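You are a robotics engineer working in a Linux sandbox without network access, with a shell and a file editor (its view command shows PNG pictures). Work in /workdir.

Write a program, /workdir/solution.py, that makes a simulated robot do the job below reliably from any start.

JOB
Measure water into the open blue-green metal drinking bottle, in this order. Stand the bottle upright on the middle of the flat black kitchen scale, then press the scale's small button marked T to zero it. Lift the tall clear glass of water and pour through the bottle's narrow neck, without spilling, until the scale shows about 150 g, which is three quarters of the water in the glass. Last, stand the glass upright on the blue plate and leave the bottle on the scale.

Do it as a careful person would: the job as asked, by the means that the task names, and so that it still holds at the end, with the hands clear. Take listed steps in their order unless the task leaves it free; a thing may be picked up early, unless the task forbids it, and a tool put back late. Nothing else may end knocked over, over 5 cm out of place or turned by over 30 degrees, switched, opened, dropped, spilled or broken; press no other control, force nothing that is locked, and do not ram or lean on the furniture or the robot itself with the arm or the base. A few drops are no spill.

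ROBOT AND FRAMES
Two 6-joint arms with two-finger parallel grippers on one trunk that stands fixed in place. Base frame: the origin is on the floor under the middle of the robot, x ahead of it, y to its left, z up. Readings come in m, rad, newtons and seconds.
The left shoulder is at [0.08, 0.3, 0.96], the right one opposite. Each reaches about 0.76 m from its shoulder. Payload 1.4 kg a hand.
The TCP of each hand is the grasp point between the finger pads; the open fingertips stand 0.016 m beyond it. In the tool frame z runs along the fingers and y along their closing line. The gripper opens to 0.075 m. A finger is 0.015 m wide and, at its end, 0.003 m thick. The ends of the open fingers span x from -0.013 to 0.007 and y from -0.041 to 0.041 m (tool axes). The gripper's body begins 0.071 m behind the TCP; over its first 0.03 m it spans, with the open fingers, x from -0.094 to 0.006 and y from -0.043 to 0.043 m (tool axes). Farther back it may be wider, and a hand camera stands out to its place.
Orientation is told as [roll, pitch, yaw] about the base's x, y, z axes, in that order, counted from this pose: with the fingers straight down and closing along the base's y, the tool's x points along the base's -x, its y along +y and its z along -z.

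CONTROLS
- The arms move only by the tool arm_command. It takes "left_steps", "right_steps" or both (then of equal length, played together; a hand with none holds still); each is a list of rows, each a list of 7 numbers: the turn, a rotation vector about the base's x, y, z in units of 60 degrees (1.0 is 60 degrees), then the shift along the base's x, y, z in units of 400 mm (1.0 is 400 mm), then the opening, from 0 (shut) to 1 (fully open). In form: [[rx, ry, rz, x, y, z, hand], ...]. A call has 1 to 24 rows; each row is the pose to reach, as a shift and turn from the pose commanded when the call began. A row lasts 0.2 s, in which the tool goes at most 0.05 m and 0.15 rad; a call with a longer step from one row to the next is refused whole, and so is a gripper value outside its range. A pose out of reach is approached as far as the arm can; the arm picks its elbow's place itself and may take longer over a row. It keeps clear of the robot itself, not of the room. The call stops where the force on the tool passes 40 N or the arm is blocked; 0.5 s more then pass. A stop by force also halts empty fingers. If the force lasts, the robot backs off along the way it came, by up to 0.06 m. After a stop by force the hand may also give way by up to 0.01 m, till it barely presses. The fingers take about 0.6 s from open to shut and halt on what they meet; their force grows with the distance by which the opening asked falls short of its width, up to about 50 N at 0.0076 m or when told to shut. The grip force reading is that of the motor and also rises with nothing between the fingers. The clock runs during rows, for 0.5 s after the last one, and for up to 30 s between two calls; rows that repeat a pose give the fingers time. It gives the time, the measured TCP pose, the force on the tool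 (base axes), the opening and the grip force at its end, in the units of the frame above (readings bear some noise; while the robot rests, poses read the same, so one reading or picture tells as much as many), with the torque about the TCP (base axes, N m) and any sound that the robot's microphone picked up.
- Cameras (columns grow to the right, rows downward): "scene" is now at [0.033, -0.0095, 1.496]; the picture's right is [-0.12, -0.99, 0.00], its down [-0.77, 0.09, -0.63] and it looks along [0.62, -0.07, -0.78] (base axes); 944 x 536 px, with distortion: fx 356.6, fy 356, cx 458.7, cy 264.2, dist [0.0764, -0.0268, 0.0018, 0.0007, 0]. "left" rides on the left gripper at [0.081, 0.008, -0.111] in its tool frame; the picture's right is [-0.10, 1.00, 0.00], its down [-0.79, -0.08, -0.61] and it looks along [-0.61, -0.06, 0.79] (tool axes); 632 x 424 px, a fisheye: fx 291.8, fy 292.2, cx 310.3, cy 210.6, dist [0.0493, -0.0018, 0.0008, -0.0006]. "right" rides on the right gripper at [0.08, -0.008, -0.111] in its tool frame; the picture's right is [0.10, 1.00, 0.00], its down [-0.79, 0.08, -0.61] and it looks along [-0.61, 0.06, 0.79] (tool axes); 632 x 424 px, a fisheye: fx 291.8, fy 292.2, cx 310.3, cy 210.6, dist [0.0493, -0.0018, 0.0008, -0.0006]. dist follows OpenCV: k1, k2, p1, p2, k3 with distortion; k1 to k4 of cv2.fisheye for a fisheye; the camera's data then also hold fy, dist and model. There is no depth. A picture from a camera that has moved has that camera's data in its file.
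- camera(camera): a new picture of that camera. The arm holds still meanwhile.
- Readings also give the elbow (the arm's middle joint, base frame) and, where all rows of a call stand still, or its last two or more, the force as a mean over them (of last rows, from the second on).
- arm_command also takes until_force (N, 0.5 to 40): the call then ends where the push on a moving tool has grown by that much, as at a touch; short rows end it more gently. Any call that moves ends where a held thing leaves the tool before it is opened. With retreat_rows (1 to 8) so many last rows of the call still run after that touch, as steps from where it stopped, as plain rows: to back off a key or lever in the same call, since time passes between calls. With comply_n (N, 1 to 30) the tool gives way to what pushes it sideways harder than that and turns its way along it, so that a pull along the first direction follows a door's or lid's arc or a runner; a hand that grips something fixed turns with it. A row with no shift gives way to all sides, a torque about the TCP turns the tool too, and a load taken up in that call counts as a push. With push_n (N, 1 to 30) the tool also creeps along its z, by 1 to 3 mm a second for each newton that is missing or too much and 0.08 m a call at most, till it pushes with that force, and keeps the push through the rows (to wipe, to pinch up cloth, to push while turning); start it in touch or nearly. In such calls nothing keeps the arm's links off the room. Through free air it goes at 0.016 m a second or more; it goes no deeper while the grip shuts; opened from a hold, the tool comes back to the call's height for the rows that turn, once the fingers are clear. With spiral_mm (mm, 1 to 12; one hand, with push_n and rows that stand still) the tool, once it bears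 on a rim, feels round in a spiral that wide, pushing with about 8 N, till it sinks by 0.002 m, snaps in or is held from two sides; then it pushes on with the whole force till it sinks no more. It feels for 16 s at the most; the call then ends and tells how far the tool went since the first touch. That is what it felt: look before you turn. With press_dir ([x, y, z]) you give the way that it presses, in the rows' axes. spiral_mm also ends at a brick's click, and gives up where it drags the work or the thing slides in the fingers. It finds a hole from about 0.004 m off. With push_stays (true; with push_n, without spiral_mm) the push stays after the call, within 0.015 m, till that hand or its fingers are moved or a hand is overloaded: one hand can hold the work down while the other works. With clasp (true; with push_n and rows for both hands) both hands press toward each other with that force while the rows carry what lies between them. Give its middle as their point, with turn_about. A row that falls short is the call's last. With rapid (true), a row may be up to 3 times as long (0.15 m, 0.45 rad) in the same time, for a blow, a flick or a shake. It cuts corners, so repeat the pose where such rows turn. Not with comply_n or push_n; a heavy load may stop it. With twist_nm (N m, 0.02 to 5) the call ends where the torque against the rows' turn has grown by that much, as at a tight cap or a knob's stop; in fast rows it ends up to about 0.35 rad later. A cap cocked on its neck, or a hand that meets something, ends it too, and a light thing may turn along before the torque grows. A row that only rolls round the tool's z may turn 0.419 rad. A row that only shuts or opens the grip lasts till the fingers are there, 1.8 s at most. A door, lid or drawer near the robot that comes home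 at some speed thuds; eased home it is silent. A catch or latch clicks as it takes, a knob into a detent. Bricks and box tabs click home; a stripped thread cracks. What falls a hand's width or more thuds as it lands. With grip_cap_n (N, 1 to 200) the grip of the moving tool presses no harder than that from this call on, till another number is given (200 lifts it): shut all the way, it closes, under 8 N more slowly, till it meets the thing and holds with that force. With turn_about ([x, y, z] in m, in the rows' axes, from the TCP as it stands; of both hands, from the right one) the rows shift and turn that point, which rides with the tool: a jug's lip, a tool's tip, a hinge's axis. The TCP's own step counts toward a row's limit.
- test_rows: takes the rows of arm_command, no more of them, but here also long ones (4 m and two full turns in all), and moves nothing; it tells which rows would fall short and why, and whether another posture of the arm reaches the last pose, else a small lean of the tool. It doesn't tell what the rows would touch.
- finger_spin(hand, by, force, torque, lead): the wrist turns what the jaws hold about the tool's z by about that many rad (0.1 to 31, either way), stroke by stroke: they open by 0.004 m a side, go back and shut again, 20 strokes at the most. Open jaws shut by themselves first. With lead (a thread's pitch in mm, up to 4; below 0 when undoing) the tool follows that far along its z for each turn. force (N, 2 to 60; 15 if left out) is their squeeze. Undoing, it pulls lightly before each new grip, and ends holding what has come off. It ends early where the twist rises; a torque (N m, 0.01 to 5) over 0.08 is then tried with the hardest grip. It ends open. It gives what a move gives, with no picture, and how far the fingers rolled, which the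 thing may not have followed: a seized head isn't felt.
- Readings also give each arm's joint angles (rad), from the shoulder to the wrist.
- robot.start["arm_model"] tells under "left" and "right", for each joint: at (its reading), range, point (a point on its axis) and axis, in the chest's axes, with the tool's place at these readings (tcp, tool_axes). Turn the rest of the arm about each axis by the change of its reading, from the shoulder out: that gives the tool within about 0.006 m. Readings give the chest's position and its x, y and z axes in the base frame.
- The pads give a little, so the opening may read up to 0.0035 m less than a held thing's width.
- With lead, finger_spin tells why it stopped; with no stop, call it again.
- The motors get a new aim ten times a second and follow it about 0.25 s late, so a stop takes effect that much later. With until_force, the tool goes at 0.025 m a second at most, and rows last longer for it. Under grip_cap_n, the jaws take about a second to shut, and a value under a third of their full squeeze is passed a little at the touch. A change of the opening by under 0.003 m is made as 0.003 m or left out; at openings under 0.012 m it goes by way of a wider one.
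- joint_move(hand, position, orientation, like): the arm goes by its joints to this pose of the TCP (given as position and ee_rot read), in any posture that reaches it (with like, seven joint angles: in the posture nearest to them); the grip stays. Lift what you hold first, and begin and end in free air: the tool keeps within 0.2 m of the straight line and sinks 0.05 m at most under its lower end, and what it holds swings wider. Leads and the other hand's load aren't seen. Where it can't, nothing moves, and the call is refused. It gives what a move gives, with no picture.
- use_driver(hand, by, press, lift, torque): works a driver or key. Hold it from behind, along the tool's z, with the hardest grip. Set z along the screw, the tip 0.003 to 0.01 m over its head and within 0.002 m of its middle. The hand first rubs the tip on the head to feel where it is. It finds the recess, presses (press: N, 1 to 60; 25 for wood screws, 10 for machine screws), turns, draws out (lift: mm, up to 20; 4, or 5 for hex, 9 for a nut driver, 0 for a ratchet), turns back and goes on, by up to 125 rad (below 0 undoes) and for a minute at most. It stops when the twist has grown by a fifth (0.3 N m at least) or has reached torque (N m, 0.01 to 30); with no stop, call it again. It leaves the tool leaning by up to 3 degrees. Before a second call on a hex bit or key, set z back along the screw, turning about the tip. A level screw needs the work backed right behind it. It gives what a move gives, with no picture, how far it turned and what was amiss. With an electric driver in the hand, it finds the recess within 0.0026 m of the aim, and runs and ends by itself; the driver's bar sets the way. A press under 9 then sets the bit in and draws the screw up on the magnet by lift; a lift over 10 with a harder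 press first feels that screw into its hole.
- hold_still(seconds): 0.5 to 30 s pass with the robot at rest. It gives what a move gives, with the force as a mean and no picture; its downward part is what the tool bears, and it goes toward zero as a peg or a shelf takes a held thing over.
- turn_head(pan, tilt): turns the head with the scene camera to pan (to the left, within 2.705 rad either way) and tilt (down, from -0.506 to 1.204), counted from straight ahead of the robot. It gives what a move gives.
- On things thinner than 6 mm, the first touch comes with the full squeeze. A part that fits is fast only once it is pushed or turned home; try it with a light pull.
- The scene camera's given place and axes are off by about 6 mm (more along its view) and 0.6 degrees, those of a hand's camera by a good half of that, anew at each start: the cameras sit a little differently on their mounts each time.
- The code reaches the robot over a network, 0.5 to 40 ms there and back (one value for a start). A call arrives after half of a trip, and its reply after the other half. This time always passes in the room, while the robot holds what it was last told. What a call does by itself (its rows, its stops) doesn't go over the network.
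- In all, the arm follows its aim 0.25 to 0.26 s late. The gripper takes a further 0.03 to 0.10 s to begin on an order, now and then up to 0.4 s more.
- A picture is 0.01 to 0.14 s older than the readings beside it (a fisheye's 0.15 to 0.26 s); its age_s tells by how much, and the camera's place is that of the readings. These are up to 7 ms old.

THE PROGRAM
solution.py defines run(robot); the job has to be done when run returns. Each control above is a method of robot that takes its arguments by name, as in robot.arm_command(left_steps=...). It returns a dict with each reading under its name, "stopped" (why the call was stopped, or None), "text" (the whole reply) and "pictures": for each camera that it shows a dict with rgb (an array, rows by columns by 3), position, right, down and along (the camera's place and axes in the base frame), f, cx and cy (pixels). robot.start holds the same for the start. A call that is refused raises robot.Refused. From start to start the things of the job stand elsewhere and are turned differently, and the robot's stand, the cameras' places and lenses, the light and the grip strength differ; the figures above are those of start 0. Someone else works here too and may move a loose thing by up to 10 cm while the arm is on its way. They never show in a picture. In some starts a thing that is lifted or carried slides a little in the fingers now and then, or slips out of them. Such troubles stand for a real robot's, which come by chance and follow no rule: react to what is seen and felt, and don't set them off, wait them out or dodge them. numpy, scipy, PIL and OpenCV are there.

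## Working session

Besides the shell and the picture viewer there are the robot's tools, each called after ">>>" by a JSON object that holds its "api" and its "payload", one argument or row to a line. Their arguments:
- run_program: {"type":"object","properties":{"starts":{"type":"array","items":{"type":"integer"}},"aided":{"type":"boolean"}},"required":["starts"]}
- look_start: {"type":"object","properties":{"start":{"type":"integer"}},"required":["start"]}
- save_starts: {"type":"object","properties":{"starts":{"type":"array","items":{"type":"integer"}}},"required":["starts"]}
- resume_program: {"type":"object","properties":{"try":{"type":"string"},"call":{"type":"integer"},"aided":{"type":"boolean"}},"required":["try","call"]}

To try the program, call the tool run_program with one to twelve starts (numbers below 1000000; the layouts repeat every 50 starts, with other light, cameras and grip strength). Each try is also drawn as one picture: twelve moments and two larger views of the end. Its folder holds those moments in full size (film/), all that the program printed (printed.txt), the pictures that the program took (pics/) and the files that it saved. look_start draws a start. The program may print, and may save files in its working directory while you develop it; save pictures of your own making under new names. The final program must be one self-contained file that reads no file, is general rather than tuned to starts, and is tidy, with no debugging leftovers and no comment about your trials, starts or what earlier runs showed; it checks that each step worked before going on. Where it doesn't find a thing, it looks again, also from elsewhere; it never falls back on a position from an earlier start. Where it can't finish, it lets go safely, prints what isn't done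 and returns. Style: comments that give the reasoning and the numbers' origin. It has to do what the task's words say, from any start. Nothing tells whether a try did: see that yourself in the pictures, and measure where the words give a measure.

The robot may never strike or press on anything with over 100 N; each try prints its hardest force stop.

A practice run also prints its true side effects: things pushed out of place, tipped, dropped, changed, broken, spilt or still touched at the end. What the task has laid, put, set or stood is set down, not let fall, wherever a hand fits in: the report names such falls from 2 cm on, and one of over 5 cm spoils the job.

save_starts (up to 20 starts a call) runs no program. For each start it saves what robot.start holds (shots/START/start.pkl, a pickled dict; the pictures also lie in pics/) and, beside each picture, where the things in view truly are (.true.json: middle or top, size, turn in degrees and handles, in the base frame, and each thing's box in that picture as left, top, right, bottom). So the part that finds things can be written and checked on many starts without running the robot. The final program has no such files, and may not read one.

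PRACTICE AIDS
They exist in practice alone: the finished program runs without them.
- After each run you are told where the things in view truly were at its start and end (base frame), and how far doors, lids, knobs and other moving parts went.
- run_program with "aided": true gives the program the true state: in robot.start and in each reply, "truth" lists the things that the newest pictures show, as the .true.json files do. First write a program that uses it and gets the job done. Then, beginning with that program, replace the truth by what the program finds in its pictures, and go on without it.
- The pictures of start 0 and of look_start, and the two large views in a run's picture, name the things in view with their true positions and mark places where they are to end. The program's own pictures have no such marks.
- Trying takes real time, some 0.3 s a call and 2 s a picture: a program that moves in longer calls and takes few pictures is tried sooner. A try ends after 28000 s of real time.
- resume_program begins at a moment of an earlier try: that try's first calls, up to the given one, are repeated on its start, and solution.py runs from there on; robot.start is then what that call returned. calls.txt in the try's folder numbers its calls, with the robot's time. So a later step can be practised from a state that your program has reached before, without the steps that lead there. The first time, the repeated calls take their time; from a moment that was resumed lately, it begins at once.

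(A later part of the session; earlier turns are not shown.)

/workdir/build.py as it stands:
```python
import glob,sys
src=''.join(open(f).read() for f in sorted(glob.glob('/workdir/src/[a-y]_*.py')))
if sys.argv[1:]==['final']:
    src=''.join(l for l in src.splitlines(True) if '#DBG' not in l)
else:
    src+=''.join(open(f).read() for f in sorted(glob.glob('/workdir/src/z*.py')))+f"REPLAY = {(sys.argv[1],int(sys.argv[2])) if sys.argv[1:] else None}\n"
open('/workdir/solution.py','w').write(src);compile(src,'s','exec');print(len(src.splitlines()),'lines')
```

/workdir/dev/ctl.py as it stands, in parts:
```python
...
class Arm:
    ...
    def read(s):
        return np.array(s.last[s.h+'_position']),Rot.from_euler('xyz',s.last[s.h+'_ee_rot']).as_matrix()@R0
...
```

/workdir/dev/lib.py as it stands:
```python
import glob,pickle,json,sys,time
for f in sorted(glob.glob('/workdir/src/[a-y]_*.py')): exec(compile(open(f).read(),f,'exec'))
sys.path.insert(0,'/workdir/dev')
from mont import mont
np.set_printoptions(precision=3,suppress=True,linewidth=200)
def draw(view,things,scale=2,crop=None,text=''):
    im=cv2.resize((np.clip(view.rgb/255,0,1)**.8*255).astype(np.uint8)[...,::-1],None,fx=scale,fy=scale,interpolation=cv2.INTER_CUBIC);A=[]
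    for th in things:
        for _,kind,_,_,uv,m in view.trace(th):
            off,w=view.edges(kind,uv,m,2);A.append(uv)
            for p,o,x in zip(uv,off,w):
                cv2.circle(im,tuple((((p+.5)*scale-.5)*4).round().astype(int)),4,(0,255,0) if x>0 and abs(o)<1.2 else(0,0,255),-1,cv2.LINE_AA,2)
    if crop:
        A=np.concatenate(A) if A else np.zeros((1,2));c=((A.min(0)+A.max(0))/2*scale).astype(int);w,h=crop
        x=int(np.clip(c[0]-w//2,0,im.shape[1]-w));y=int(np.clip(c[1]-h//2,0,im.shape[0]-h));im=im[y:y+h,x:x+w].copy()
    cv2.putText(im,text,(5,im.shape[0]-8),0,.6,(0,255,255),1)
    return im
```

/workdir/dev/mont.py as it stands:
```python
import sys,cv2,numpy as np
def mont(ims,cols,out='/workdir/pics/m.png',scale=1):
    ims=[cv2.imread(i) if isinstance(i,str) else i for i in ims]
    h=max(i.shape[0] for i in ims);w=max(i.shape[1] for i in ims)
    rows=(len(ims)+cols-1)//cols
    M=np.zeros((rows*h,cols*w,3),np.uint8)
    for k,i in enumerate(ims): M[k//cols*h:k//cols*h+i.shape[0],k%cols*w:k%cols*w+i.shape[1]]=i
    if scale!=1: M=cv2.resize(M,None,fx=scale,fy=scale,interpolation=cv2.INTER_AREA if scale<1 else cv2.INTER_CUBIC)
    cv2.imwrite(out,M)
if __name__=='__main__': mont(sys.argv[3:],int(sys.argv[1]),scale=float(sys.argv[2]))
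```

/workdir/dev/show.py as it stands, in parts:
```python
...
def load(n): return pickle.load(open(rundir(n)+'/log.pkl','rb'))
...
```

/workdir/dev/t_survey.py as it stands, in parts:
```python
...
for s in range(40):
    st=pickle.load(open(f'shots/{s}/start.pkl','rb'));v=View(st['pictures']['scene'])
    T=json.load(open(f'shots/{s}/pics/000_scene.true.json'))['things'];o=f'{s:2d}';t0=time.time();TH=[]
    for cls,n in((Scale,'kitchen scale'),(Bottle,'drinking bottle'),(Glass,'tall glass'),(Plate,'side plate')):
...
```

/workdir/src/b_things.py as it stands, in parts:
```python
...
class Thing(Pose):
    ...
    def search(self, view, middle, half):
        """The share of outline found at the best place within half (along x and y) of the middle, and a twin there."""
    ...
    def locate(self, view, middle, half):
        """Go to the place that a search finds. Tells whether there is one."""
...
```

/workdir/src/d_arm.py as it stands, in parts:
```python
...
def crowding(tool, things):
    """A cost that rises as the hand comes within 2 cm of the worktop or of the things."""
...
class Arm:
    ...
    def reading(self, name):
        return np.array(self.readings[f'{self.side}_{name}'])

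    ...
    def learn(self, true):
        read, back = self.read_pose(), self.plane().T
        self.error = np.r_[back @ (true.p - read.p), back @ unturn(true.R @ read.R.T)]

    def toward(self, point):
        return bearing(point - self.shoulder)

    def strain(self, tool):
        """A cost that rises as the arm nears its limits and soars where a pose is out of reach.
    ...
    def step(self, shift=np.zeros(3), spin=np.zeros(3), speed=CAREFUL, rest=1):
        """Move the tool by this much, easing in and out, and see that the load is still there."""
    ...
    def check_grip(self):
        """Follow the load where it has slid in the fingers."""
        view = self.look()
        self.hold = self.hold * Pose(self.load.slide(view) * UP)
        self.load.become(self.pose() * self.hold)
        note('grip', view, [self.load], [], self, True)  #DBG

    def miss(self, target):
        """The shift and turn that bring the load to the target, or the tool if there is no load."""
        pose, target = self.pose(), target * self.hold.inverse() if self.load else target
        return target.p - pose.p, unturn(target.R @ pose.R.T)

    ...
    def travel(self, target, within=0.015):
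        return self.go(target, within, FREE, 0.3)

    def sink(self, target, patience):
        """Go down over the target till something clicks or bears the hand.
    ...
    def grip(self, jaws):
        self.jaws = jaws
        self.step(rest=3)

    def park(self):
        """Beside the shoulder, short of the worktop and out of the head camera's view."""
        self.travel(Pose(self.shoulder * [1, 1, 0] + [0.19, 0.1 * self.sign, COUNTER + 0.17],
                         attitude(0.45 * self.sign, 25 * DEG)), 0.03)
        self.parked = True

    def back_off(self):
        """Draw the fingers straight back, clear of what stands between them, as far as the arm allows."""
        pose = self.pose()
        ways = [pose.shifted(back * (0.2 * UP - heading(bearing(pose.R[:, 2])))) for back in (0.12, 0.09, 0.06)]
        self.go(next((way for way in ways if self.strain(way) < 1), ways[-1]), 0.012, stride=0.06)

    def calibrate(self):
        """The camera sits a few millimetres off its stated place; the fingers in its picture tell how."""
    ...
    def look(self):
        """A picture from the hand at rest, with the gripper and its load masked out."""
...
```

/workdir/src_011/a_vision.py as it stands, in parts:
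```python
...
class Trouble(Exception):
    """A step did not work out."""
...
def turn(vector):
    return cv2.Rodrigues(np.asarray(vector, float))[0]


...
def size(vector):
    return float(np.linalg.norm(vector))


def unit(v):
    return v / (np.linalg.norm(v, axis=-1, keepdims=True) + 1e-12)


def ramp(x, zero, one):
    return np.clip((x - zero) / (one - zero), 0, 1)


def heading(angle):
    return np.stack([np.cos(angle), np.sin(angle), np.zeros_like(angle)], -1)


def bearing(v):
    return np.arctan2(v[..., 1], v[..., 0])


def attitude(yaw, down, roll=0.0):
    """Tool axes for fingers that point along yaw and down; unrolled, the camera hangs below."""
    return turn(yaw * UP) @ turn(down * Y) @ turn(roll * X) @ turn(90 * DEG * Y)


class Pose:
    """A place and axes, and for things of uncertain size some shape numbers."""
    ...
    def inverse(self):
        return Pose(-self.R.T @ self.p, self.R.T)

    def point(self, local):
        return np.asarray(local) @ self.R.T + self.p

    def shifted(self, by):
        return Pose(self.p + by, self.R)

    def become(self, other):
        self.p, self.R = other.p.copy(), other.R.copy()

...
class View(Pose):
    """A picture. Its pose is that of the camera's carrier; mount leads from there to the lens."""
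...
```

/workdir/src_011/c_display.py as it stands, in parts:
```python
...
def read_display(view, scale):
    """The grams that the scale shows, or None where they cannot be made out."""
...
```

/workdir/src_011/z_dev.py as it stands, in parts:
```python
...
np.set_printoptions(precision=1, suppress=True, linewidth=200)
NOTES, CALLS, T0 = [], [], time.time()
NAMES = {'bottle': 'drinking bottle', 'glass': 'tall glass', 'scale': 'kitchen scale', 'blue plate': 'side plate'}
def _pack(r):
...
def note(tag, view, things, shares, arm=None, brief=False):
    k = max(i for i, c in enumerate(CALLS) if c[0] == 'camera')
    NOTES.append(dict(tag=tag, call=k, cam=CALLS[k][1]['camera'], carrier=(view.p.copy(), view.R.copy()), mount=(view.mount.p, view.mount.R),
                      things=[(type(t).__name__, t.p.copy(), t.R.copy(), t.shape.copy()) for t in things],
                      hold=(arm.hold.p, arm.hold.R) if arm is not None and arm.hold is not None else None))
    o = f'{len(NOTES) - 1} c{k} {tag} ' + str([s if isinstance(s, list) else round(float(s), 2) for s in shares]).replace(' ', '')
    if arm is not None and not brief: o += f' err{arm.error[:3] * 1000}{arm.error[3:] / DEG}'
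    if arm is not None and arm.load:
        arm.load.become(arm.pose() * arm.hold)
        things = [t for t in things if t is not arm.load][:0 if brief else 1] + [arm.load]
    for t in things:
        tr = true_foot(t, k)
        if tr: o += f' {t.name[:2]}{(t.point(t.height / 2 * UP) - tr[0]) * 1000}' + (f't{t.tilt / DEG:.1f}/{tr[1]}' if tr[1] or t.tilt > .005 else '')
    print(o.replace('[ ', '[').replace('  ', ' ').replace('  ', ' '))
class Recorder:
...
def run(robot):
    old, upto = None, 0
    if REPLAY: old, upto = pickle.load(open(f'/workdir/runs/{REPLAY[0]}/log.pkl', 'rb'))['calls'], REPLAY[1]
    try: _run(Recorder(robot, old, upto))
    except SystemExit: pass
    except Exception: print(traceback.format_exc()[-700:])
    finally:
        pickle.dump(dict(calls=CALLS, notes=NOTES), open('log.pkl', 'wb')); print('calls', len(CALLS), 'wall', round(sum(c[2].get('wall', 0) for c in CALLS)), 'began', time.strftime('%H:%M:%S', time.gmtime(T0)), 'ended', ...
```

View /workdir/pics/m.png

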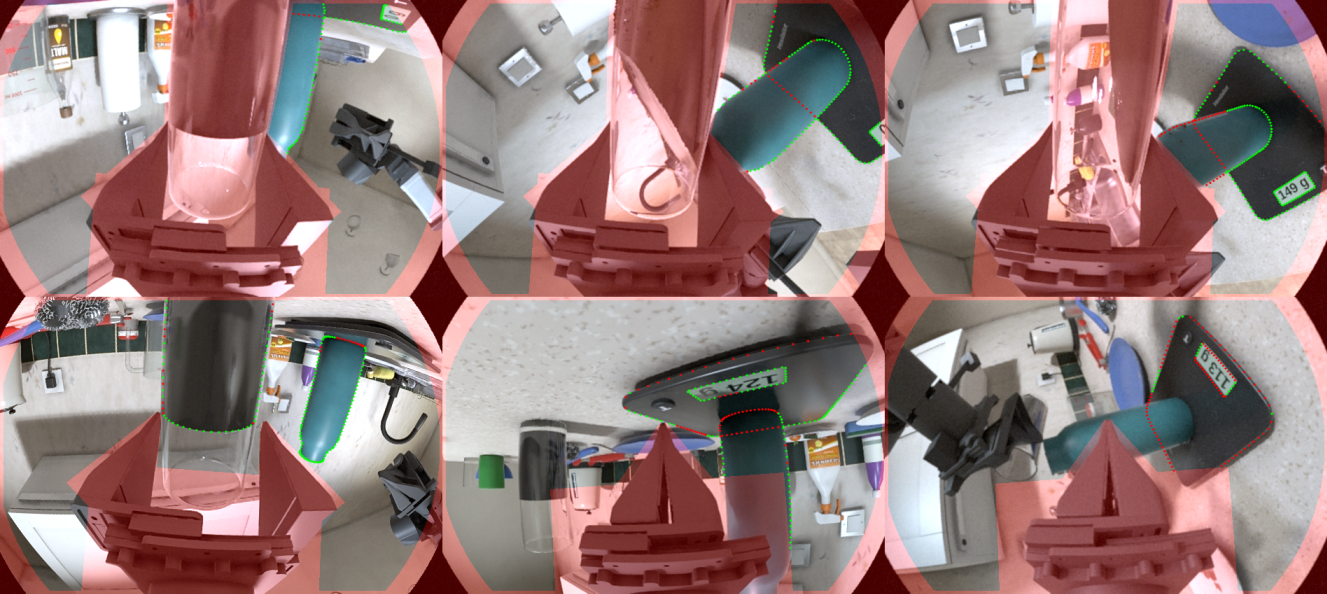

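```bash
cd /workdir && cat > src/f_job.py <<'E'
# ---------------------------------------------------------------- the job

GRAMS = 150
HEAD_POSES = ((0, 0.8), (0.35, 0.9), (-0.35, 0.9), (0, 0.6), (0, 1.05))
WORKTOP = np.array([0.6, 0, COUNTER]), (0.32, 0.55)  # middle and half sizes of what the arms can reach
PITCH = 8 * DEG  # nearly level for reach, yet steep enough to keep the hand's camera off the worktop
CLEARANCE = 0.03  # under what is carried: more than the arm's error and sag, and little to fall
FLOW = 9.3 / DEG  # grams that leave the glass for each rad of tilt, between 65 and 85 degrees


class Job:
    def __init__(self, robot):
        self.robot = robot
        self.left, self.right = Arm(robot, 'left'), Arm(robot, 'right')
        self.things = [kind(np.full(3, np.nan)) for kind in (Scale, Plate, Bottle, Glass)]
        self.scale, self.plate, self.bottle, self.glass = self.things
        self.bases = {self.bottle: self.scale, self.glass: self.plate}
        self.head_mount = None
        self.home = None  # where the load was taken from
        self.zeroed, self.grams = False, 0
        self.extra_height = 0  # of the lip over the mouth

    # ------------------------------------------------------------ seeing

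    def scene(self):
        return View(self.robot.camera(camera='scene')['pictures']['scene'], None, self.head_mount or Pose())

    def survey(self):
        """Find all four things afresh, if need be with the head turned other ways."""
        missing = list(self.things)
        for pan, tilt in HEAD_POSES:
            self.robot.turn_head(pan=pan, tilt=tilt)
            view, seen = self.scene(), []
            for thing in list(missing):
                base = self.bases.get(thing)
                on_base = base and base not in missing and thing.locate(view, base.point(base.seat), (0.07, 0.07))
                if on_base or thing.locate(view, *WORKTOP):
                    missing.remove(thing)
                    seen.append(thing)
            if seen and not self.head_mount:  # the things' known sizes correct the camera's stated height and tilt
                stated = view.lens
                slack = {thing: [0.05, 0.05] + thing.slack[2:] for thing in seen}
                fit([(view, thing) for thing in seen], {view: [0.006] * 3 + [0.01] * 3, **slack}, (4, 3, 2, 2))
                self.head_mount = stated.inverse() * view.lens
            note('survey', view, seen, [t.dbg for t in self.things])  #DBG
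            if not missing:
                break
        if (pan, tilt) != HEAD_POSES[0]:
            self.robot.turn_head(pan=HEAD_POSES[0][0], tilt=HEAD_POSES[0][1])
        for thing in missing:
            thing.p = np.full(3, np.nan)
        if missing:
            raise Trouble(f'the {missing[0].name} is not to be seen standing')

    def follow(self, thing):
        """See with the head whether a thing is still 'there', was 'moved' (it is then followed) or is 'hidden'."""
        view = self.scene()
        share, twin = thing.search(view, thing.p, (0.13, 0.13))
        note('follow', view, [twin], thing.dbg)  #DBG
        if size(twin.p - thing.p) < 0.012 and share > 0.3:  # a hand may cover half of it
            return 'there'
        if share < thing.least:
            return 'hidden'
        thing.become(twin)
        return 'moved'

    def expect(self, thing):
        if self.follow(thing) == 'moved':
            raise Trouble(f'the {thing.name} was moved')

    def sight(self, arm, thing, others, span):
        """Learn from the hand's camera where the hand is beside a thing; the others steady the fit.

        span is how many pixels the picture may be off, and so also how far the last estimate is trusted.
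        """
        view, others = arm.look(), copy.deepcopy(others)
        view.aim([thing], span)
        slack = {view: [min(0.012, 0.0004 * span)] * 3 + [min(0.03, 0.001 * span)] * 3,
                 **{other: 0.3 * np.array(other.slack) for other in others}}
        shares = fit([(view, each) for each in [thing] + others], slack, (12, 10, 7, 5, 3, 2, 2)[2 * (span < 20):])
        if shares[0] < thing.least:  #DBG
            note('LOST', view, [thing] + others, shares, arm)  #DBG
        if shares[0] < thing.least:
            raise Trouble(f'the {arm.side} hand does not see the {thing.name} where it should be')
        arm.learn(view)
        note('sight', view, [thing] + others, shares, arm)  #DBG

    def weigh(self):
        """The grams on the display, as the left hand sees them."""
        for _ in range(3):
            view = self.left.look()
            grams = read_display(view, self.scale)
            note('weigh', view, [self.scale], [-1 if grams is None else grams], self.right if self.right.load else None, True)  #DBG
            if grams is not None:
                return grams
        raise Trouble('the display cannot be read')

    # ------------------------------------------------------------ taking and setting down

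    def pick(self, arm, thing):
        """Take a standing thing from the side and lift it clear."""
        def stand_off(yaw, back):
            return Pose(thing.p + (thing.grip_height + 0.2 * back) * UP - back * heading(yaw), attitude(yaw, PITCH))

        def cost(yaw):
            poses = [stand_off(yaw, back) for back in (0, 0.06, 0.12)]
            return abs(yaw - straight) + sum(arm.strain(pose) + crowding(pose, others) for pose in poses)

        others = [other for other in self.things if other is not thing]
        straight = arm.toward(thing.p)
        yaw = min(straight + np.arange(-75, 76, 15) * DEG, key=cost)
        print('pick', thing.name, 'yaw off', round((yaw - straight) / DEG), 'cost', round(cost(yaw), 2))  #DBG
        # The first halt is far enough off to spare a thing that was meanwhile moved toward the hand.
        arm.jaws = 1.0
        arm.travel(stand_off(yaw, 0.16 if arm.strain(stand_off(yaw, 0.16)) < 1 else 0.12))
        self.expect(thing)
        landmarks = [self.bottle] if thing is self.glass else []
        self.sight(arm, thing, landmarks, 60)
        for back, span in ((0.115, 24), (0.075, 16), (0.04, 12)):
            arm.go(stand_off(yaw, back), 0.003)
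            if back > 0.1:
                self.expect(thing)
            self.sight(arm, thing, landmarks, span)
        arm.go(stand_off(yaw, 0.03), 0.002)
        arm.go(stand_off(yaw, 0), 0.002)
        arm.grip(0.0)
        if abs(arm.reading('opening') - 2 * thing.radius) > 0.005:
            raise Trouble(f'the fingers missed the {thing.name}')
        # The pads centre it between them.
        self.home = Pose(thing.p, turn(yaw * UP))
        hold = arm.pose().inverse() * self.home
        axis = unit(hold.R[:, 2] * [1, 0, 1])
        arm.hold = Pose(hold.p * [1, 0, 1], np.array([np.cross(Y, axis), Y, axis]).T)
        arm.load, arm.width = thing, arm.reading('opening')
        arm.step()  # takes up the weight
        arm.go(self.home.shifted(CLEARANCE * UP), 0.008)

    def let_go(self, arm, place):
        """Lower the load till it stands at the place, hand its weight over, and only then open."""
        arm.sink(place, 2)
        arm.load = None
        arm.step()
        arm.grip(1.0)

    def place(self, thing):
        """Where a thing is to stand: on its base's middle, or just short of it where the right arm's reach ends."""
        base = self.bases[thing]
        seat = base.point(base.seat)
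        # Reaching high over the bottle takes some 5 cm of the range.
        reach, most = (0.69, 0.018) if thing is self.bottle else (0.73, 0.032)
        short = np.clip(size((seat - self.right.shoulder)[:2]) - reach, 0, most)
        return seat - short * heading(self.right.toward(seat))

    def stand(self, arm):
        """Stand the load on its base."""
        thing, base = arm.load, self.bases[arm.load]
        self.follow(base)
        for _ in range(3):
            yaw = arm.toward(self.place(thing))
            place = Pose(self.place(thing), turn(yaw * UP))
            over = place.shifted(CLEARANCE * UP - 0.01 * heading(yaw))  # the arm reaches less far up there
            if thing.p[2] < over.p[2] - 0.008:  # rise before crossing the base's edge
                arm.go(Pose(thing.p * [1, 1, 0] + over.p[2] * UP, turn(bearing(thing.R[:, 0]) * UP)), 0.008)
            arm.go(over, 0.006)
            if self.follow(base) == 'there':
                arm.go(place.shifted(0.015 * UP), 0.005)
                if size(arm.miss(place)[0][:2]) > 0.015:
                    raise Trouble(f'the {base.name} is out of reach')
                return self.let_go(arm, place)
        raise Trouble(f'the {base.name} is not to be seen under the hand')

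    def clear(self):
        """Put back what a hand still holds and take both hands out of the way."""
        for arm in (self.right, self.left):
            if arm.load:
                with contextlib.suppress(Trouble):
                    arm.go(self.home.shifted(CLEARANCE * UP), 0.006)
                    self.let_go(arm, self.home)
            if arm.load:  # the way back is barred: stand it where it is
                with contextlib.suppress(Trouble):
                    self.let_go(arm, Pose(arm.load.p * [1, 1, 0] + COUNTER * UP, self.home.R))
            if not arm.parked and not arm.load:
                with contextlib.suppress(Trouble):
                    if arm.jaws < 1:
                        arm.grip(1.0)
                    arm.back_off()
                    arm.park()

    # ------------------------------------------------------------ the scale

    def press_button(self):
        """Press T with the tips of the shut left fingers."""
        arm, tip = self.left, np.array([0.002, 0, 0.016])
        button = self.scale.point(self.scale.button)

        def over(R, height):
            return Pose(button + height * UP - R @ tip, R)

        def cost(choice):
            yaw, down, roll = choice
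            R = attitude(straight + yaw, down, roll)
            return (abs(yaw) + abs(down - 55 * DEG) + 0.2 * abs(roll) + 2 * arm.strain(over(R, 0.05))
                    + 2 * crowding(over(R, 0), [self.bottle, self.glass]))

        straight = arm.toward(button)
        yaw, down, roll = choice = min(itertools.product(np.array([-20, 0, 20]) * DEG, np.arange(25, 66, 5) * DEG,
                                                         np.arange(-90, 91, 45) * DEG), key=cost)
        print('press', np.array(choice) / DEG, round(cost(choice), 2))  #DBG
        R, back = attitude(straight + yaw, down, roll), -heading(straight + yaw)
        arm.jaws = 0.0
        arm.travel(over(R, 0.07).shifted(0.07 * back))
        self.expect(self.scale)
        for height, behind, span in ((0.055, 0.02, 60), (0.035, 0, 24), (0.018, 0, 12)):
            arm.go(over(R, height).shifted(behind * back), 0.003)
            self.sight(arm, self.scale, [self.bottle], span)
        arm.sink(over(R, 0), 5)
        arm.go(over(R, 0.04).shifted(0.01 * back))
        arm.travel(over(R, 0.09).shifted(0.08 * back), 0.02)

    def watch(self):
        """Hold the left camera where it reads the display, with the fingers well under the pouring hand."""
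        arm = self.left
        line = arm.toward(self.bottle.p)
        lens = self.bottle.p * [1, 1, 0] + (COUNTER + 0.19) * UP - 0.265 * heading(line + 8 * DEG)
        # Rolled on its side, the camera's wide angle runs upright and it looks 37 degrees left of the fingers.
        R = attitude(line - 30 * DEG, 18 * DEG, -90 * DEG)
        target = Pose(lens - R @ arm.mount.p, R)
        print('watch', round(arm.strain(target), 2))  #DBG
        arm.jaws = 0.0
        arm.travel(target, 0.01)
        self.sight(arm, self.bottle, [self.scale], 60)

    def zero(self):
        self.press_button()
        self.watch()
        if self.weigh() > 1:
            raise Trouble('the scale did not go to zero')
        self.zeroed = True

    # ------------------------------------------------------------ pouring

    def slid(self):
        """How far the glass hangs lower in the fingers than it was taken."""
        return self.right.hold.inverse().p[2] - self.glass.grip_height

    def pour_pose(self, yaw, spin, tilt):
        """The glass's pose at a tilt to the left. Its lip comes over the mouth by 56 degrees, before water runs.

        The hand is swung round the glass's axis by spin: one way lifts the lower finger's root off the
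        bottle, the other gains reach. The lip's height keeps that finger about 8 mm off the neck. The lip
        stops short of the mouth's middle by about what the stream is thrown forward.
        """
        R = turn(yaw * UP) @ turn(-tilt * X) @ turn(spin * UP)
        far, late = ramp(tilt, 56 * DEG, 25 * DEG), ramp(tilt, 57 * DEG, 82 * DEG)
        early_height, late_height = (np.interp(spin / DEG, (-15, 0, 25), row) for row in ((0.043, 0.029, 0.023),
                                                                                          (0.027, 0.019, 0.016)))
        height = (1 - late) * early_height + late * late_height + 0.5 * max(self.slid(), 0) + self.extra_height
        lip = (self.bottle.point((self.bottle.height + height) * UP) - 0.08 * far * heading(yaw)
               - (0.004 + 0.002 * late + 0.085 * far) * heading(yaw + 90 * DEG))
        return Pose(lip - R @ (self.glass.radius * heading(90 * DEG - spin) + self.glass.height * UP), R)

    def pour(self):
        """Bring the glass to the bottle, pour, and set it upright again beside the bottle."""
        arm = self.right

        def cost(choice):
            tools = [self.pour_pose(straight + choice[0], choice[1], tilt * DEG) * arm.hold.inverse() for tilt in (57, 82)]
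            return abs(choice[0]) + 2 * (25 * DEG - choice[1]) + sum(map(arm.strain, tools))

        def approach(tilt, within, span):
            arm.go(pose(tilt * DEG), within)
            if self.slid() > 0.015:  # the rim would be too near the fingers to keep them off the bottle
                raise Trouble('the glass slid in the fingers')
            self.sight(arm, self.bottle, [self.scale], span)

        self.expect(self.bottle)
        straight = arm.toward(self.bottle.p)
        swing, spin = choice = min(itertools.product(np.arange(-10, 21, 5) * DEG, np.arange(-15, 26, 5) * DEG), key=cost)
        print('pour', np.array(choice) / DEG, round(cost(choice), 2))  #DBG
        pose = functools.partial(self.pour_pose, straight + swing, spin)
        arm.go(Pose(pose(0).p * [1, 1, 0] + (COUNTER + CLEARANCE) * UP, pose(0).R))
        full, before = self.glass.shape[0], self.grams
        # Water runs once its level surface reaches the lip.
        onset = np.arctan((self.glass.height - full) / self.glass.bore) if not before else 64 * DEG + before / FLOW
        try:
            for tilt, span in ((0, 60), (25, 24), (45, 16)):
                approach(tilt, 0.006, span)
            for _ in range(4):
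                approach(57, 0.003, 12)
                if size(arm.miss(pose(57 * DEG))[0]) < 0.004:
                    break
            else:
                raise Trouble('the lip does not come to rest over the mouth')
            self.tip(pose, onset)
        finally:
            for tilt in (55, 30, 0):
                if arm.load and self.glass.tilt > tilt * DEG:
                    arm.go(pose(tilt * DEG), 0.012, stride=0.15)
        self.account(self.weigh())  # with the glass away, nothing but the water weighs
        self.extra_height += 0.004  # if that is too little, the glass may have weighed on the bottle

    def account(self, grams):
        """Book a reading: what the bottle has gained, the glass has lost."""
        self.glass.shape[0] -= (grams - self.grams) * 1e-6 / (np.pi * self.glass.bore ** 2)
        self.grams = grams

    def tip(self, pose, onset):
        """Tilt on in small steps till the display shows the amount."""
        arm, tilt, before = self.right, 57 * DEG, self.grams
        while self.grams < GRAMS - 3:
            if tilt < onset - 3 * DEG:
                tilt += 3 * DEG
            else:
                tilt += min(2 * DEG, 0.9 * (GRAMS - self.grams) / FLOW)
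            if tilt > 90 * DEG or (tilt - onset) * FLOW > self.grams - before + 80:
                raise Trouble('the scale does not show the water that should have run')
            arm.step(*arm.miss(pose(tilt)))
            print(f' tilt {tilt / DEG:.1f}/{self.glass.tilt / DEG:.1f} miss{arm.miss(pose(tilt))[0] * 1000}', end=' ')  #DBG
            arm.check_grip()
            self.account(self.weigh())
            # Stream and display lag by some 30 g, so the last third is poured step by step with a wait.
            if self.grams > GRAMS - 60 and tilt > onset - 3 * DEG:
                with contextlib.suppress(Trouble):  # the hand's shadow may hide the bottle's edges
                    self.sight(arm, self.bottle, [self.scale], 6)
                for _ in range(6):
                    time.sleep(0.3)
                    last = self.grams
                    self.account(self.weigh())
                    if self.grams - last < 3:
                        break

    # ------------------------------------------------------------ the steps in their order

    def prepare(self):
        """Take both hands up and back, where they neither hide nor threaten anything."""
        for arm in (self.left, self.right):
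            if not arm.mount:
                pose = arm.pose()
                arm.travel(Pose([0.25, pose.p[1], COUNTER + 0.12], pose.R), 0.04)
                arm.park()
                arm.calibrate()

    def placed(self, thing):
        return size(thing.p - self.place(thing)) < (0.015 if thing is self.bottle else 0.025)

    def undone(self):
        steps = (('stand the bottle on the scale', self.placed(self.bottle)),
                 ('zero the scale', self.zeroed),
                 (f'pour {GRAMS} g', self.grams >= GRAMS - 5),
                 ('stand the glass on the blue plate', self.placed(self.glass)))
        return [step for step, done in steps if not done]

    def work(self):
        """Do the next steps, up to where a hand has set something down."""
        if not self.placed(self.bottle):
            self.pick(self.left, self.bottle)
            return self.stand(self.left)
        if not self.zeroed:
            self.zero()
        elif self.grams < GRAMS - 5:
            self.watch()
            self.grams = self.weigh()
        self.pick(self.right, self.glass)
        for _ in range(3):
            if self.grams < GRAMS - 5:
                self.pour()
        self.stand(self.right)


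def run(robot):
    job = Job(robot)
    for _ in range(12):
        try:
            job.prepare()
            job.survey()
            if not job.undone():
                return print(f'Done: the scale shows {job.grams} g.')
            job.work()
        except (Trouble, robot.Refused) as trouble:
            print(f'Trouble: {trouble}.')
            TROUBLES.append(1)  #DBG
        job.clear()
        if len(TROUBLES) >= MAX_TROUBLES: break  #DBG
    print('Not done:', ', '.join(job.undone()))
E
python3 - <<'E'
p='/workdir/src/z_dev.py';s=open(p).read()
s=s.replace("NOTES, CALLS, T0 = [], [], time.time()","NOTES, CALLS, STEPS, TROUBLES, MAX_TROUBLES, T0 = [], [], [], [], 4, time.time()")
s=s.replace("dict(calls=CALLS, notes=NOTES)","dict(calls=CALLS, notes=NOTES, steps=STEPS)")
s=s.replace("""    print(o.replace('[ ', '[').replace('  ', ' ').replace('  ', ' '))""","""    if tag == 'grip': o += f' {getattr(things[-1], "dbg", "")}'
    LOG.write(o.replace('[ ', '[').replace('  ', ' ').replace('  ', ' ') + '\\n')""")
s=s.replace("NAMES = {","""LOG = open('notes.txt', 'w')
def print(*a, **k):
    import builtins
    builtins.print(*a, **k, file=LOG)
    if str(a[0]).startswith(('Trouble', 'Done', 'Not done', 'Trace', 'calls')) or 'STOPPED' in str(a[0]): builtins.print(*a, **k)
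    LOG.flush()
NAMES = {""")
open(p,'w').write(s)
E
cat > dev/t_plan.py <<'E'
import sys;sys.path.insert(0,'dev')
from lib import *
class Rb: pass
class Stop(Exception): pass
def stop(*a,**k): raise Stop
import builtins,io,contextlib
np.set_printoptions(precision=0)
for s in (0,1,4,5,6,8,10,11,14,17,19,22,29,32,33,37,39):
    r=Rb();r.start=pickle.load(open(f'shots/{s}/start.pkl','rb'));j=Job(r)
    T={t['name']:t for t in json.load(open(f'shots/{s}/pics/000_scene.true.json'))['things']}
    for th,n in((j.scale,'kitchen scale'),(j.bottle,'drinking bottle'),(j.glass,'tall glass')): th.p=np.r_[T[n]['centre'][:2],.91]
    j.plate.p=j.scale.p+[.125,-.19,0];j.expect=lambda t:0
    for a in(j.left,j.right): a.go=stop;a.mount=Pose([.08,0,-.111])
    f=io.StringIO()
    def tr(g,*a):
        try:
            with contextlib.redirect_stdout(f): g(*a)
        except Stop: pass
    tr(j.pick,j.left,j.bottle);j.bottle.p=j.place(j.bottle);tr(j.press_button);tr(j.watch);tr(j.pick,j.right,j.glass)
    j.right.hold=Pose([0,0,.106],attitude(0,PITCH)).inverse();tr(j.pour)
    pl=j.place(j.glass);y=j.right.toward(pl);st=[round(j.right.strain(Pose(pl+h*UP-b*heading(y),turn(y*UP))*j.right.hold.inverse()),2) for h,b in((.03,.01),(.015,0))]
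    print(s,list(j.scale.p[:2].round(2).tolist()),f.getvalue().replace('\n',' | ').replace('yaw off','').replace('cost',''),st)
E
python3 build.py && python3 dev/t_plan.py
```

```text
1186 lines
0 [0.68, 0.05] pick bottle  0  0.0 | press [ 0. 40.  0.] 0.32 | watch 0.0 | pick glass  0  0.2 | pour [  0. -10.] 1.88 |  [0.13, 0.34]
1 [0.58, -0.05] pick bottle  0  0.0 | press [ 0. 45.  0.] 0.17 | watch 0.0 | pick glass  0  0.2 | pour [ 0. 25.] 0.0 |  [0.0, 0.0]
4 [0.58, -0.1] pick bottle  0  0.0 | press [ 0. 40.  0.] 0.4 | watch 0.0 | pick glass  -15  0.46 | pour [ 0. 25.] 0.0 |  [0.0, 0.0]
5 [0.58, 0.05] pick bottle  0  0.0 | press [ 0. 55.  0.] 0.0 | watch 0.0 | pick glass  0  0.2 | pour [ 0. 15.] 0.35 |  [0.0, 0.0]
6 [0.53, -0.05] pick bottle  0  0.0 | press [ 0. 50.  0.] 0.09 | watch 0.0 | pick glass  -15  0.7 | pour [ 0. 25.] 0.0 |  [0.0, 0.0]
8 [0.53, 0.0] pick bottle  0  0.0 | press [ 0. 55.  0.] 0.0 | watch 0.0 | pick glass  -15  0.46 | pour [ 0. 25.] 0.0 |  [0.0, 0.0]
10 [0.58, -0.1] pick bottle  0  0.0 | press [ 0. 40.  0.] 0.4 | watch 0.0 | pick glass  15  0.5 | pour [ 0. 25.] 0.0 |  [0.0, 0.0]
11 [0.53, -0.05] pick bottle  0  0.0 | press [ 0. 50.  0.] 0.09 | watch 0.0 | pick glass  15  0.58 | pour [ 0. 25.] 0.0 |  [0.0, 0.0]
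14 [0.58, 0.0] pick bottle  0  0.0 | press [ 0. 50.  0.] 0.09 | watch 0.0 | pick glass  0  0.2 | pour [ 0. 20.] 0.17 |  [0.0, 0.0]
17 [0.53, 0.0] pick bottle  0  0.0 | press [  0.  55. -45.] 0.16 | watch 0.0 | pick glass  0  0.2 | pour [ 0. 25.] 0.0 |  [0.0, 0.0]
19 [0.53, -0.05] pick bottle  0  0.0 | press [ 0. 50.  0.] 0.09 | watch 0.0 | pick glass  0  0.2 | pour [ 0. 25.] 0.0 |  [0.0, 0.0]
22 [0.58, -0.1] pick bottle  0  0.0 | press [ 0. 40.  0.] 0.4 | watch 0.0 | pick glass  0  0.2 | pour [ 0. 25.] 0.0 |  [0.0, 0.0]
29 [0.58, -0.05] pick bottle  0  0.0 | press [ 0. 45.  0.] 0.17 | watch 0.0 | pick glass  15  0.46 | pour [ 0. 25.] 0.0 |  [0.0, 0.0]
32 [0.68, -0.05] pick bottle  0  0.0 | press [ 0. 40. 90.] 0.6 | watch 0.0 | pick glass  0  0.2 | pour [0. 0.] 0.89 |  [0.13, 0.34]
33 [0.53, 0.0] pick bottle  0  0.0 | press [ 0. 55.  0.] 0.0 | watch 0.0 | pick glass  -15  0.71 | pour [ 0. 25.] 0.0 |  [0.0, 0.0]
37 [0.68, 0.05] pick bottle  0  0.0 | press [ 0. 40.  0.] 0.32 | watch 0.0 | pick glass  0  0.2 | pour [  0. -10.] 1.88 |  [0.13, 0.34]
39 [0.53, -0.05] pick bottle  0  0.0 | press [ 0. 50.  0.] 0.09 | watch 0.0 | pick glass  15  0.59 | pour [ 0. 25.] 0.0 |  [0.0, 0.0]
```

>>> {"api": "run_program", "payload": {
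  "starts": [0,6,32,4],
  "aided": true
}}

```text
start 0: the program ran to its end; ended at 421 s after 297 calls; force stops 0; side effects: none; picture: runs/014_start0/film.png
truly, at the start (base frame, m): drinking bottle middle [0.598, 0.198, 1.007], turned -147.0 degrees; kitchen scale pan top [0.698, 0.05, 0.928], turned -90.0 degrees; kitchen scale tare button middle [0.594, -0.005, 0.929], slid to -0.0 (shut 0.0, open 0.002); tall glass middle [0.583, -0.177, 0.985], turned -112.0 degrees; side plate middle [0.805, -0.14, 0.92], turned -90.0 degrees; dishwasher power button middle [0.477, 0.288, 0.771], slid to -0.0 (shut 0.0, open 0.002); dishwasher program dial middle [0.468, 0.228, 0.777], turned to 0.0 degrees (shut 0.0, open 240.0); steel scourer middle [0.68, -0.3, 0.926]; dishwasher start button middle [0.477, -0.052, 0.771], slid to -0.0 (shut 0.0, open 0.002); mug middle [0.6, -0.618, 0.957], turned -90.0 degrees; top drawer middle [0.686, -0.51, 0.778], slid to 0.0 (shut 0.0, open 0.475); kitchen scale middle [0.68, 0.05, 0.919], turned -90.0 degrees; dish brush middle [0.77, -0.42, 0.93], turned -90.0 degrees; teaspoon middle [0.8, -0.27, 0.917], turned -5.0 degrees; second drawer middle [0.686, -0.51, 0.634], slid to 0.0 (shut 0.0, open 0.475); side plate middle [0.835, 0.31, 0.92], turned -90.0 degrees
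truly, at the end (base frame, m): drinking bottle middle [0.686, 0.046, 1.025], turned -159.0 degrees; kitchen scale pan top [0.698, 0.05, 0.928], turned -90.0 degrees; kitchen scale tare button middle [0.594, -0.005, 0.929], slid to -0.0 (shut 0.0, open 0.002); tall glass middle [0.594, -0.173, 0.985], turned -115.0 degrees; side plate middle [0.805, -0.14, 0.92], turned -90.0 degrees; dishwasher power button middle [0.477, 0.288, 0.771], slid to -0.0 (shut 0.0, open 0.002); dishwasher program dial middle [0.468, 0.228, 0.777], turned to 0.0 degrees (shut 0.0, open 240.0); mug middle [0.6, -0.618, 0.957], turned -90.0 degrees
truly, parts that move: kitchen scale tare button slides from 0 (shut) to 2 (open) mm: -0 at the start, -0 to -0 on the way, -0 at the end; dishwasher power button slides from 0 (shut) to 2 (open) mm: -0 at the start, -0 to -0 on the way, -0 at the end; dishwasher program dial turns from 0 (shut) to 240 (open) degrees: 0 at the start, 0 to 0 on the way, 0 at the end; dishwasher start button slides from 0 (shut) to 2 (open) mm: -0 at the start, -0 to -0 on the way, -0 at the end; top drawer slides from 0 (shut) to 475 (open) mm: 0 at the start, 0 to 0 on the way, 0 at the end; second drawer slides from 0 (shut) to 475 (open) mm: 0 at the start, 0 to 0 on the way, 0 at the end; wall cupboard light button slides from 0 (shut) to 2 (open) mm: -0 at the start, -0 to -0 on the way, -0 at the end
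c103 STOPPED stopped in row 4 (right hand): the arm was blocked; the commanded pose is now the measured one
c106 STOPPED stopped in row 4 (right hand): the arm was blocked; the commanded pose is now the measured one
Trouble: stopped in row 4 (right hand): the arm was blocked; the commanded pose is now the measured one.
c158 STOPPED stopped in row 4 (right hand): the held thing left the tool; the commanded pose is now the measured one
Trouble: the glass slipped out of the fingers.
c199 STOPPED stopped in row 10 (right hand): the arm was blocked; the commanded pose is now the measured one
Trouble: stopped in row 10 (right hand): the arm was blocked; the commanded pose is now the measured one.
c268 STOPPED stopped in row 4 (right hand): the arm was blocked; the commanded pose is now the measured one
c271 STOPPED stopped in row 6 (right hand): the arm was blocked; the commanded pose is now the measured one
Trouble: stopped in row 6 (right hand): the arm was blocked; the commanded pose is now the measured one.
Not done: pour 150 g, stand the glass on the blue plate
calls 298 wall 515 began 11:43:06 ended 11:52:15

start 6: the program ran to its end; ended at 248 s after 215 calls; force stops 0; side effects: none; picture: runs/014_start6/film.png
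truly, at the start (base frame, m): drinking bottle middle [0.458, 0.122, 1.007], turned -105.0 degrees; kitchen scale pan top [0.548, -0.05, 0.928], turned -90.0 degrees; kitchen scale tare button middle [0.444, -0.105, 0.929], slid to -0.0 (shut 0.0, open 0.002); tall glass middle [0.37, -0.244, 0.985], turned 129.0 degrees; side plate middle [0.655, -0.24, 0.92], turned -90.0 degrees; dishwasher power button middle [0.327, 0.188, 0.771], slid to -0.0 (shut 0.0, open 0.002); dishwasher program dial middle [0.318, 0.128, 0.777], turned to 0.0 degrees (shut 0.0, open 240.0); steel scourer middle [0.53, -0.4, 0.926]; mug middle [0.45, -0.718, 0.957], turned -90.0 degrees; tumbler middle [0.41, -0.82, 0.956], turned -90.0 degrees; side plate middle [0.685, 0.21, 0.92], turned -90.0 degrees; dish brush middle [0.62, -0.52, 0.93], turned -90.0 degrees; dishwasher start button middle [0.327, -0.152, 0.771], slid to -0.0 (shut 0.0, open 0.002); top drawer middle [0.536, -0.61, 0.778], slid to 0.0 (shut 0.0, open 0.475); kitchen scale middle [0.53, -0.05, 0.919], turned -90.0 degrees
truly, at the end (base frame, m): drinking bottle middle [0.549, -0.05, 1.025], turned -116.0 degrees; kitchen scale pan top [0.548, -0.05, 0.928], turned -90.0 degrees; kitchen scale tare button middle [0.444, -0.105, 0.929], slid to -0.0 (shut 0.0, open 0.002); tall glass middle [0.669, -0.243, 0.991], turned 110.0 degrees; side plate middle [0.655, -0.24, 0.92], turned -90.0 degrees; steel scourer middle [0.53, -0.4, 0.926]; dishwasher power button middle [0.327, 0.188, 0.771], slid to -0.0 (shut 0.0, open 0.002); mug middle [0.45, -0.718, 0.957], turned -90.0 degrees; dishwasher start button middle [0.327, -0.152, 0.771], slid to -0.0 (shut 0.0, open 0.002); dish brush middle [0.62, -0.52, 0.93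], turned -90.0 degrees; dishwasher program dial middle [0.318, 0.128, 0.777], turned to 0.0 degrees (shut 0.0, open 240.0); teaspoon middle [0.65, -0.37, 0.917], turned -5.0 degrees
truly, parts that move: kitchen scale tare button slides from 0 (shut) to 2 (open) mm: -0 at the start, -0 to -0 on the way, -0 at the end; dishwasher power button slides from 0 (shut) to 2 (open) mm: -0 at the start, -0 to -0 on the way, -0 at the end; dishwasher program dial turns from 0 (shut) to 240 (open) degrees: 0 at the start, 0 to 0 on the way, 0 at the end; dishwasher start button slides from 0 (shut) to 2 (open) mm: -0 at the start, -0 to -0 on the way, -0 at the end; top drawer slides from 0 (shut) to 475 (open) mm: 0 at the start, 0 to 0 on the way, 0 at the end; wall cupboard light button slides from 0 (shut) to 2 (open) mm: -0 at the start, -0 to -0 on the way, -0 at the end
Done: the scale shows 147 g.
calls 216 wall 576 began 11:43:06 ended 11:53:22

start 32: the program ran to its end; ended at 259 s after 168 calls; force stops 0; side effects: none; picture: runs/014_start32/film.png
truly, at the start (base frame, m): drinking bottle middle [0.553, 0.201, 1.007], turned -30.0 degrees; kitchen scale pan top [0.698, -0.05, 0.928], turned -90.0 degrees; kitchen scale tare button middle [0.594, -0.105, 0.929], slid to -0.0 (shut 0.0, open 0.002); tall glass middle [0.558, -0.227, 0.985], turned -162.0 degrees; side plate middle [0.805, -0.24, 0.92], turned -90.0 degrees; dishwasher power button middle [0.477, 0.188, 0.771], slid to -0.0 (shut 0.0, open 0.002); dishwasher start button middle [0.477, -0.152, 0.771], slid to -0.0 (shut 0.0, open 0.002); dishwasher program dial middle [0.468, 0.128, 0.777], turned to 0.0 degrees (shut 0.0, open 240.0); steel scourer middle [0.68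, -0.4, 0.926]; kitchen scale middle [0.68, -0.05, 0.919], turned -90.0 degrees; teaspoon middle [0.8, -0.37, 0.917], turned -5.0 degrees; top drawer middle [0.686, -0.61, 0.778], slid to 0.0 (shut 0.0, open 0.475); dish brush middle [0.77, -0.52, 0.93], turned -90.0 degrees
truly, at the end (base frame, m): drinking bottle middle [0.699, -0.05, 1.025], turned -40.0 degrees; kitchen scale pan top [0.698, -0.05, 0.928], turned -90.0 degrees; kitchen scale tare button middle [0.594, -0.105, 0.929], slid to -0.0 (shut 0.0, open 0.002); tall glass middle [0.558, -0.227, 0.985], turned -162.0 degrees; side plate middle [0.805, -0.24, 0.92], turned -90.0 degrees; dishwasher start button middle [0.477, -0.152, 0.771], slid to -0.0 (shut 0.0, open 0.002); steel scourer middle [0.68, -0.4, 0.926]; dishwasher power button middle [0.477, 0.188, 0.771], slid to -0.0 (shut 0.0, open 0.002)
truly, parts that move: kitchen scale tare button slides from 0 (shut) to 2 (open) mm: -0 at the start, -0 to -0 on the way, -0 at the end; dishwasher power button slides from 0 (shut) to 2 (open) mm: -0 at the start, -0 to -0 on the way, -0 at the end; dishwasher start button slides from 0 (shut) to 2 (open) mm: -0 at the start, -0 to -0 on the way, -0 at the end; dishwasher program dial turns from 0 (shut) to 240 (open) degrees: 0 at the start, 0 to 0 on the way, 0 at the end; top drawer slides from 0 (shut) to 475 (open) mm: 0 at the start, 0 to 0 on the way, 0 at the end
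Trouble: the left hand does not see the scale where it should be.
Trouble: the left hand does not see the scale where it should be.
Trouble: the left hand does not see the scale where it should be.
Trouble: the left hand does not see the scale where it should be.
Not done: zero the scale, pour 150 g, stand the glass on the blue plate
calls 169 wall 285 began 11:43:06 ended 11:48:13

start 4: the program ran to its end; ended at 580 s after 430 calls; force stops 0; side effects: none; picture: runs/014_start4/film.png
truly, at the start (base frame, m): drinking bottle middle [0.565, 0.119, 1.007], turned 145.0 degrees; kitchen scale pan top [0.598, -0.1, 0.928], turned -90.0 degrees; kitchen scale tare button middle [0.494, -0.155, 0.929], slid to -0.0 (shut 0.0, open 0.002); tall glass middle [0.411, -0.287, 0.985], turned -49.0 degrees; side plate middle [0.705, -0.29, 0.92], turned -90.0 degrees; dishwasher power button middle [0.377, 0.138, 0.771], slid to -0.0 (shut 0.0, open 0.002); dishwasher program dial middle [0.368, 0.078, 0.777], turned to 0.0 degrees (shut 0.0, open 240.0); dishwasher start button middle [0.377, -0.202, 0.771], slid to -0.0 (shut 0.0, open 0.002); steel scourer middle [0.58, -0.45, 0.926]; kitchen scale middle [0.58, -0.1, 0.919], turned -90.0 degrees; top drawer middle [0.586, -0.66, 0.778], slid to 0.0 (shut 0.0, open 0.475); teaspoon middle [0.7, -0.42, 0.917], turned -5.0 degrees; dish brush middle [0.67, -0.57, 0.93], turned -90.0 degrees; mug middle [0.5, -0.768, 0.957], turned -90.0 degrees; side plate middle [0.735, 0.16, 0.92], turned -90.0 degrees
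truly, at the end (base frame, m): drinking bottle middle [0.602, -0.103, 1.025], turned 127.0 degrees; kitchen scale pan top [0.598, -0.1, 0.928], turned -90.0 degrees; kitchen scale tare button middle [0.494, -0.155, 0.929], slid to -0.0 (shut 0.0, open 0.002); tall glass middle [0.504, -0.266, 0.985], turned -46.0 degrees; side plate middle [0.705, -0.29, 0.92], turned -90.0 degrees; steel scourer middle [0.58, -0.45, 0.926]; dishwasher start button middle [0.377, -0.202, 0.771], slid to -0.0 (shut 0.0, open 0.002); dishwasher power button middle [0.377, 0.138, 0.771], slid to -0.0 (shut 0.0, open 0.002)
truly, parts that move: kitchen scale tare button slides from 0 (shut) to 2 (open) mm: -0 at the start, -0 to 0.7 on the way, -0 at the end; dishwasher power button slides from 0 (shut) to 2 (open) mm: -0 at the start, -0 to -0 on the way, -0 at the end; dishwasher program dial turns from 0 (shut) to 240 (open) degrees: 0 at the start, 0 to 0 on the way, 0 at the end; dishwasher start button slides from 0 (shut) to 2 (open) mm: -0 at the start, -0 to -0 on the way, -0 at the end; top drawer slides from 0 (shut) to 475 (open) mm: 0 at the start, 0 to 0 on the way, 0 at the end; wall cupboard light button slides from 0 (shut) to 2 (open) mm: -0 at the start, -0 to -0 on the way, -0 at the end
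c130 STOPPED stopped in row 9 (right hand): the arm was blocked; the commanded pose is now the measured one
Trouble: stopped in row 9 (right hand): the arm was blocked; the commanded pose is now the measured one.
c227 STOPPED stopped in row 3 (right hand): the arm was blocked; the commanded pose is now the measured one
Trouble: stopped in row 3 (right hand): the arm was blocked; the commanded pose is now the measured one.
c238 STOPPED stopped in row 10 (right hand): the arm was blocked; the commanded pose is now the measured one
c308 STOPPED stopped in row 9 (right hand): the arm was blocked; the commanded pose is now the measured one
Trouble: stopped in row 9 (right hand): the arm was blocked; the commanded pose is now the measured one.
c332 STOPPED stopped in row 3 (right hand): the arm was blocked; the commanded pose is now the measured one
c401 STOPPED stopped in row 9 (right hand): the arm was blocked; the commanded pose is now the measured one
Trouble: stopped in row 9 (right hand): the arm was blocked; the commanded pose is now the measured one.
c418 STOPPED stopped in row 3 (right hand): the arm was blocked; the commanded pose is now the measured one
Not done: pour 150 g, stand the glass on the blue plate
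calls 431 wall 883 began 11:43:06 ended 11:58:43
```

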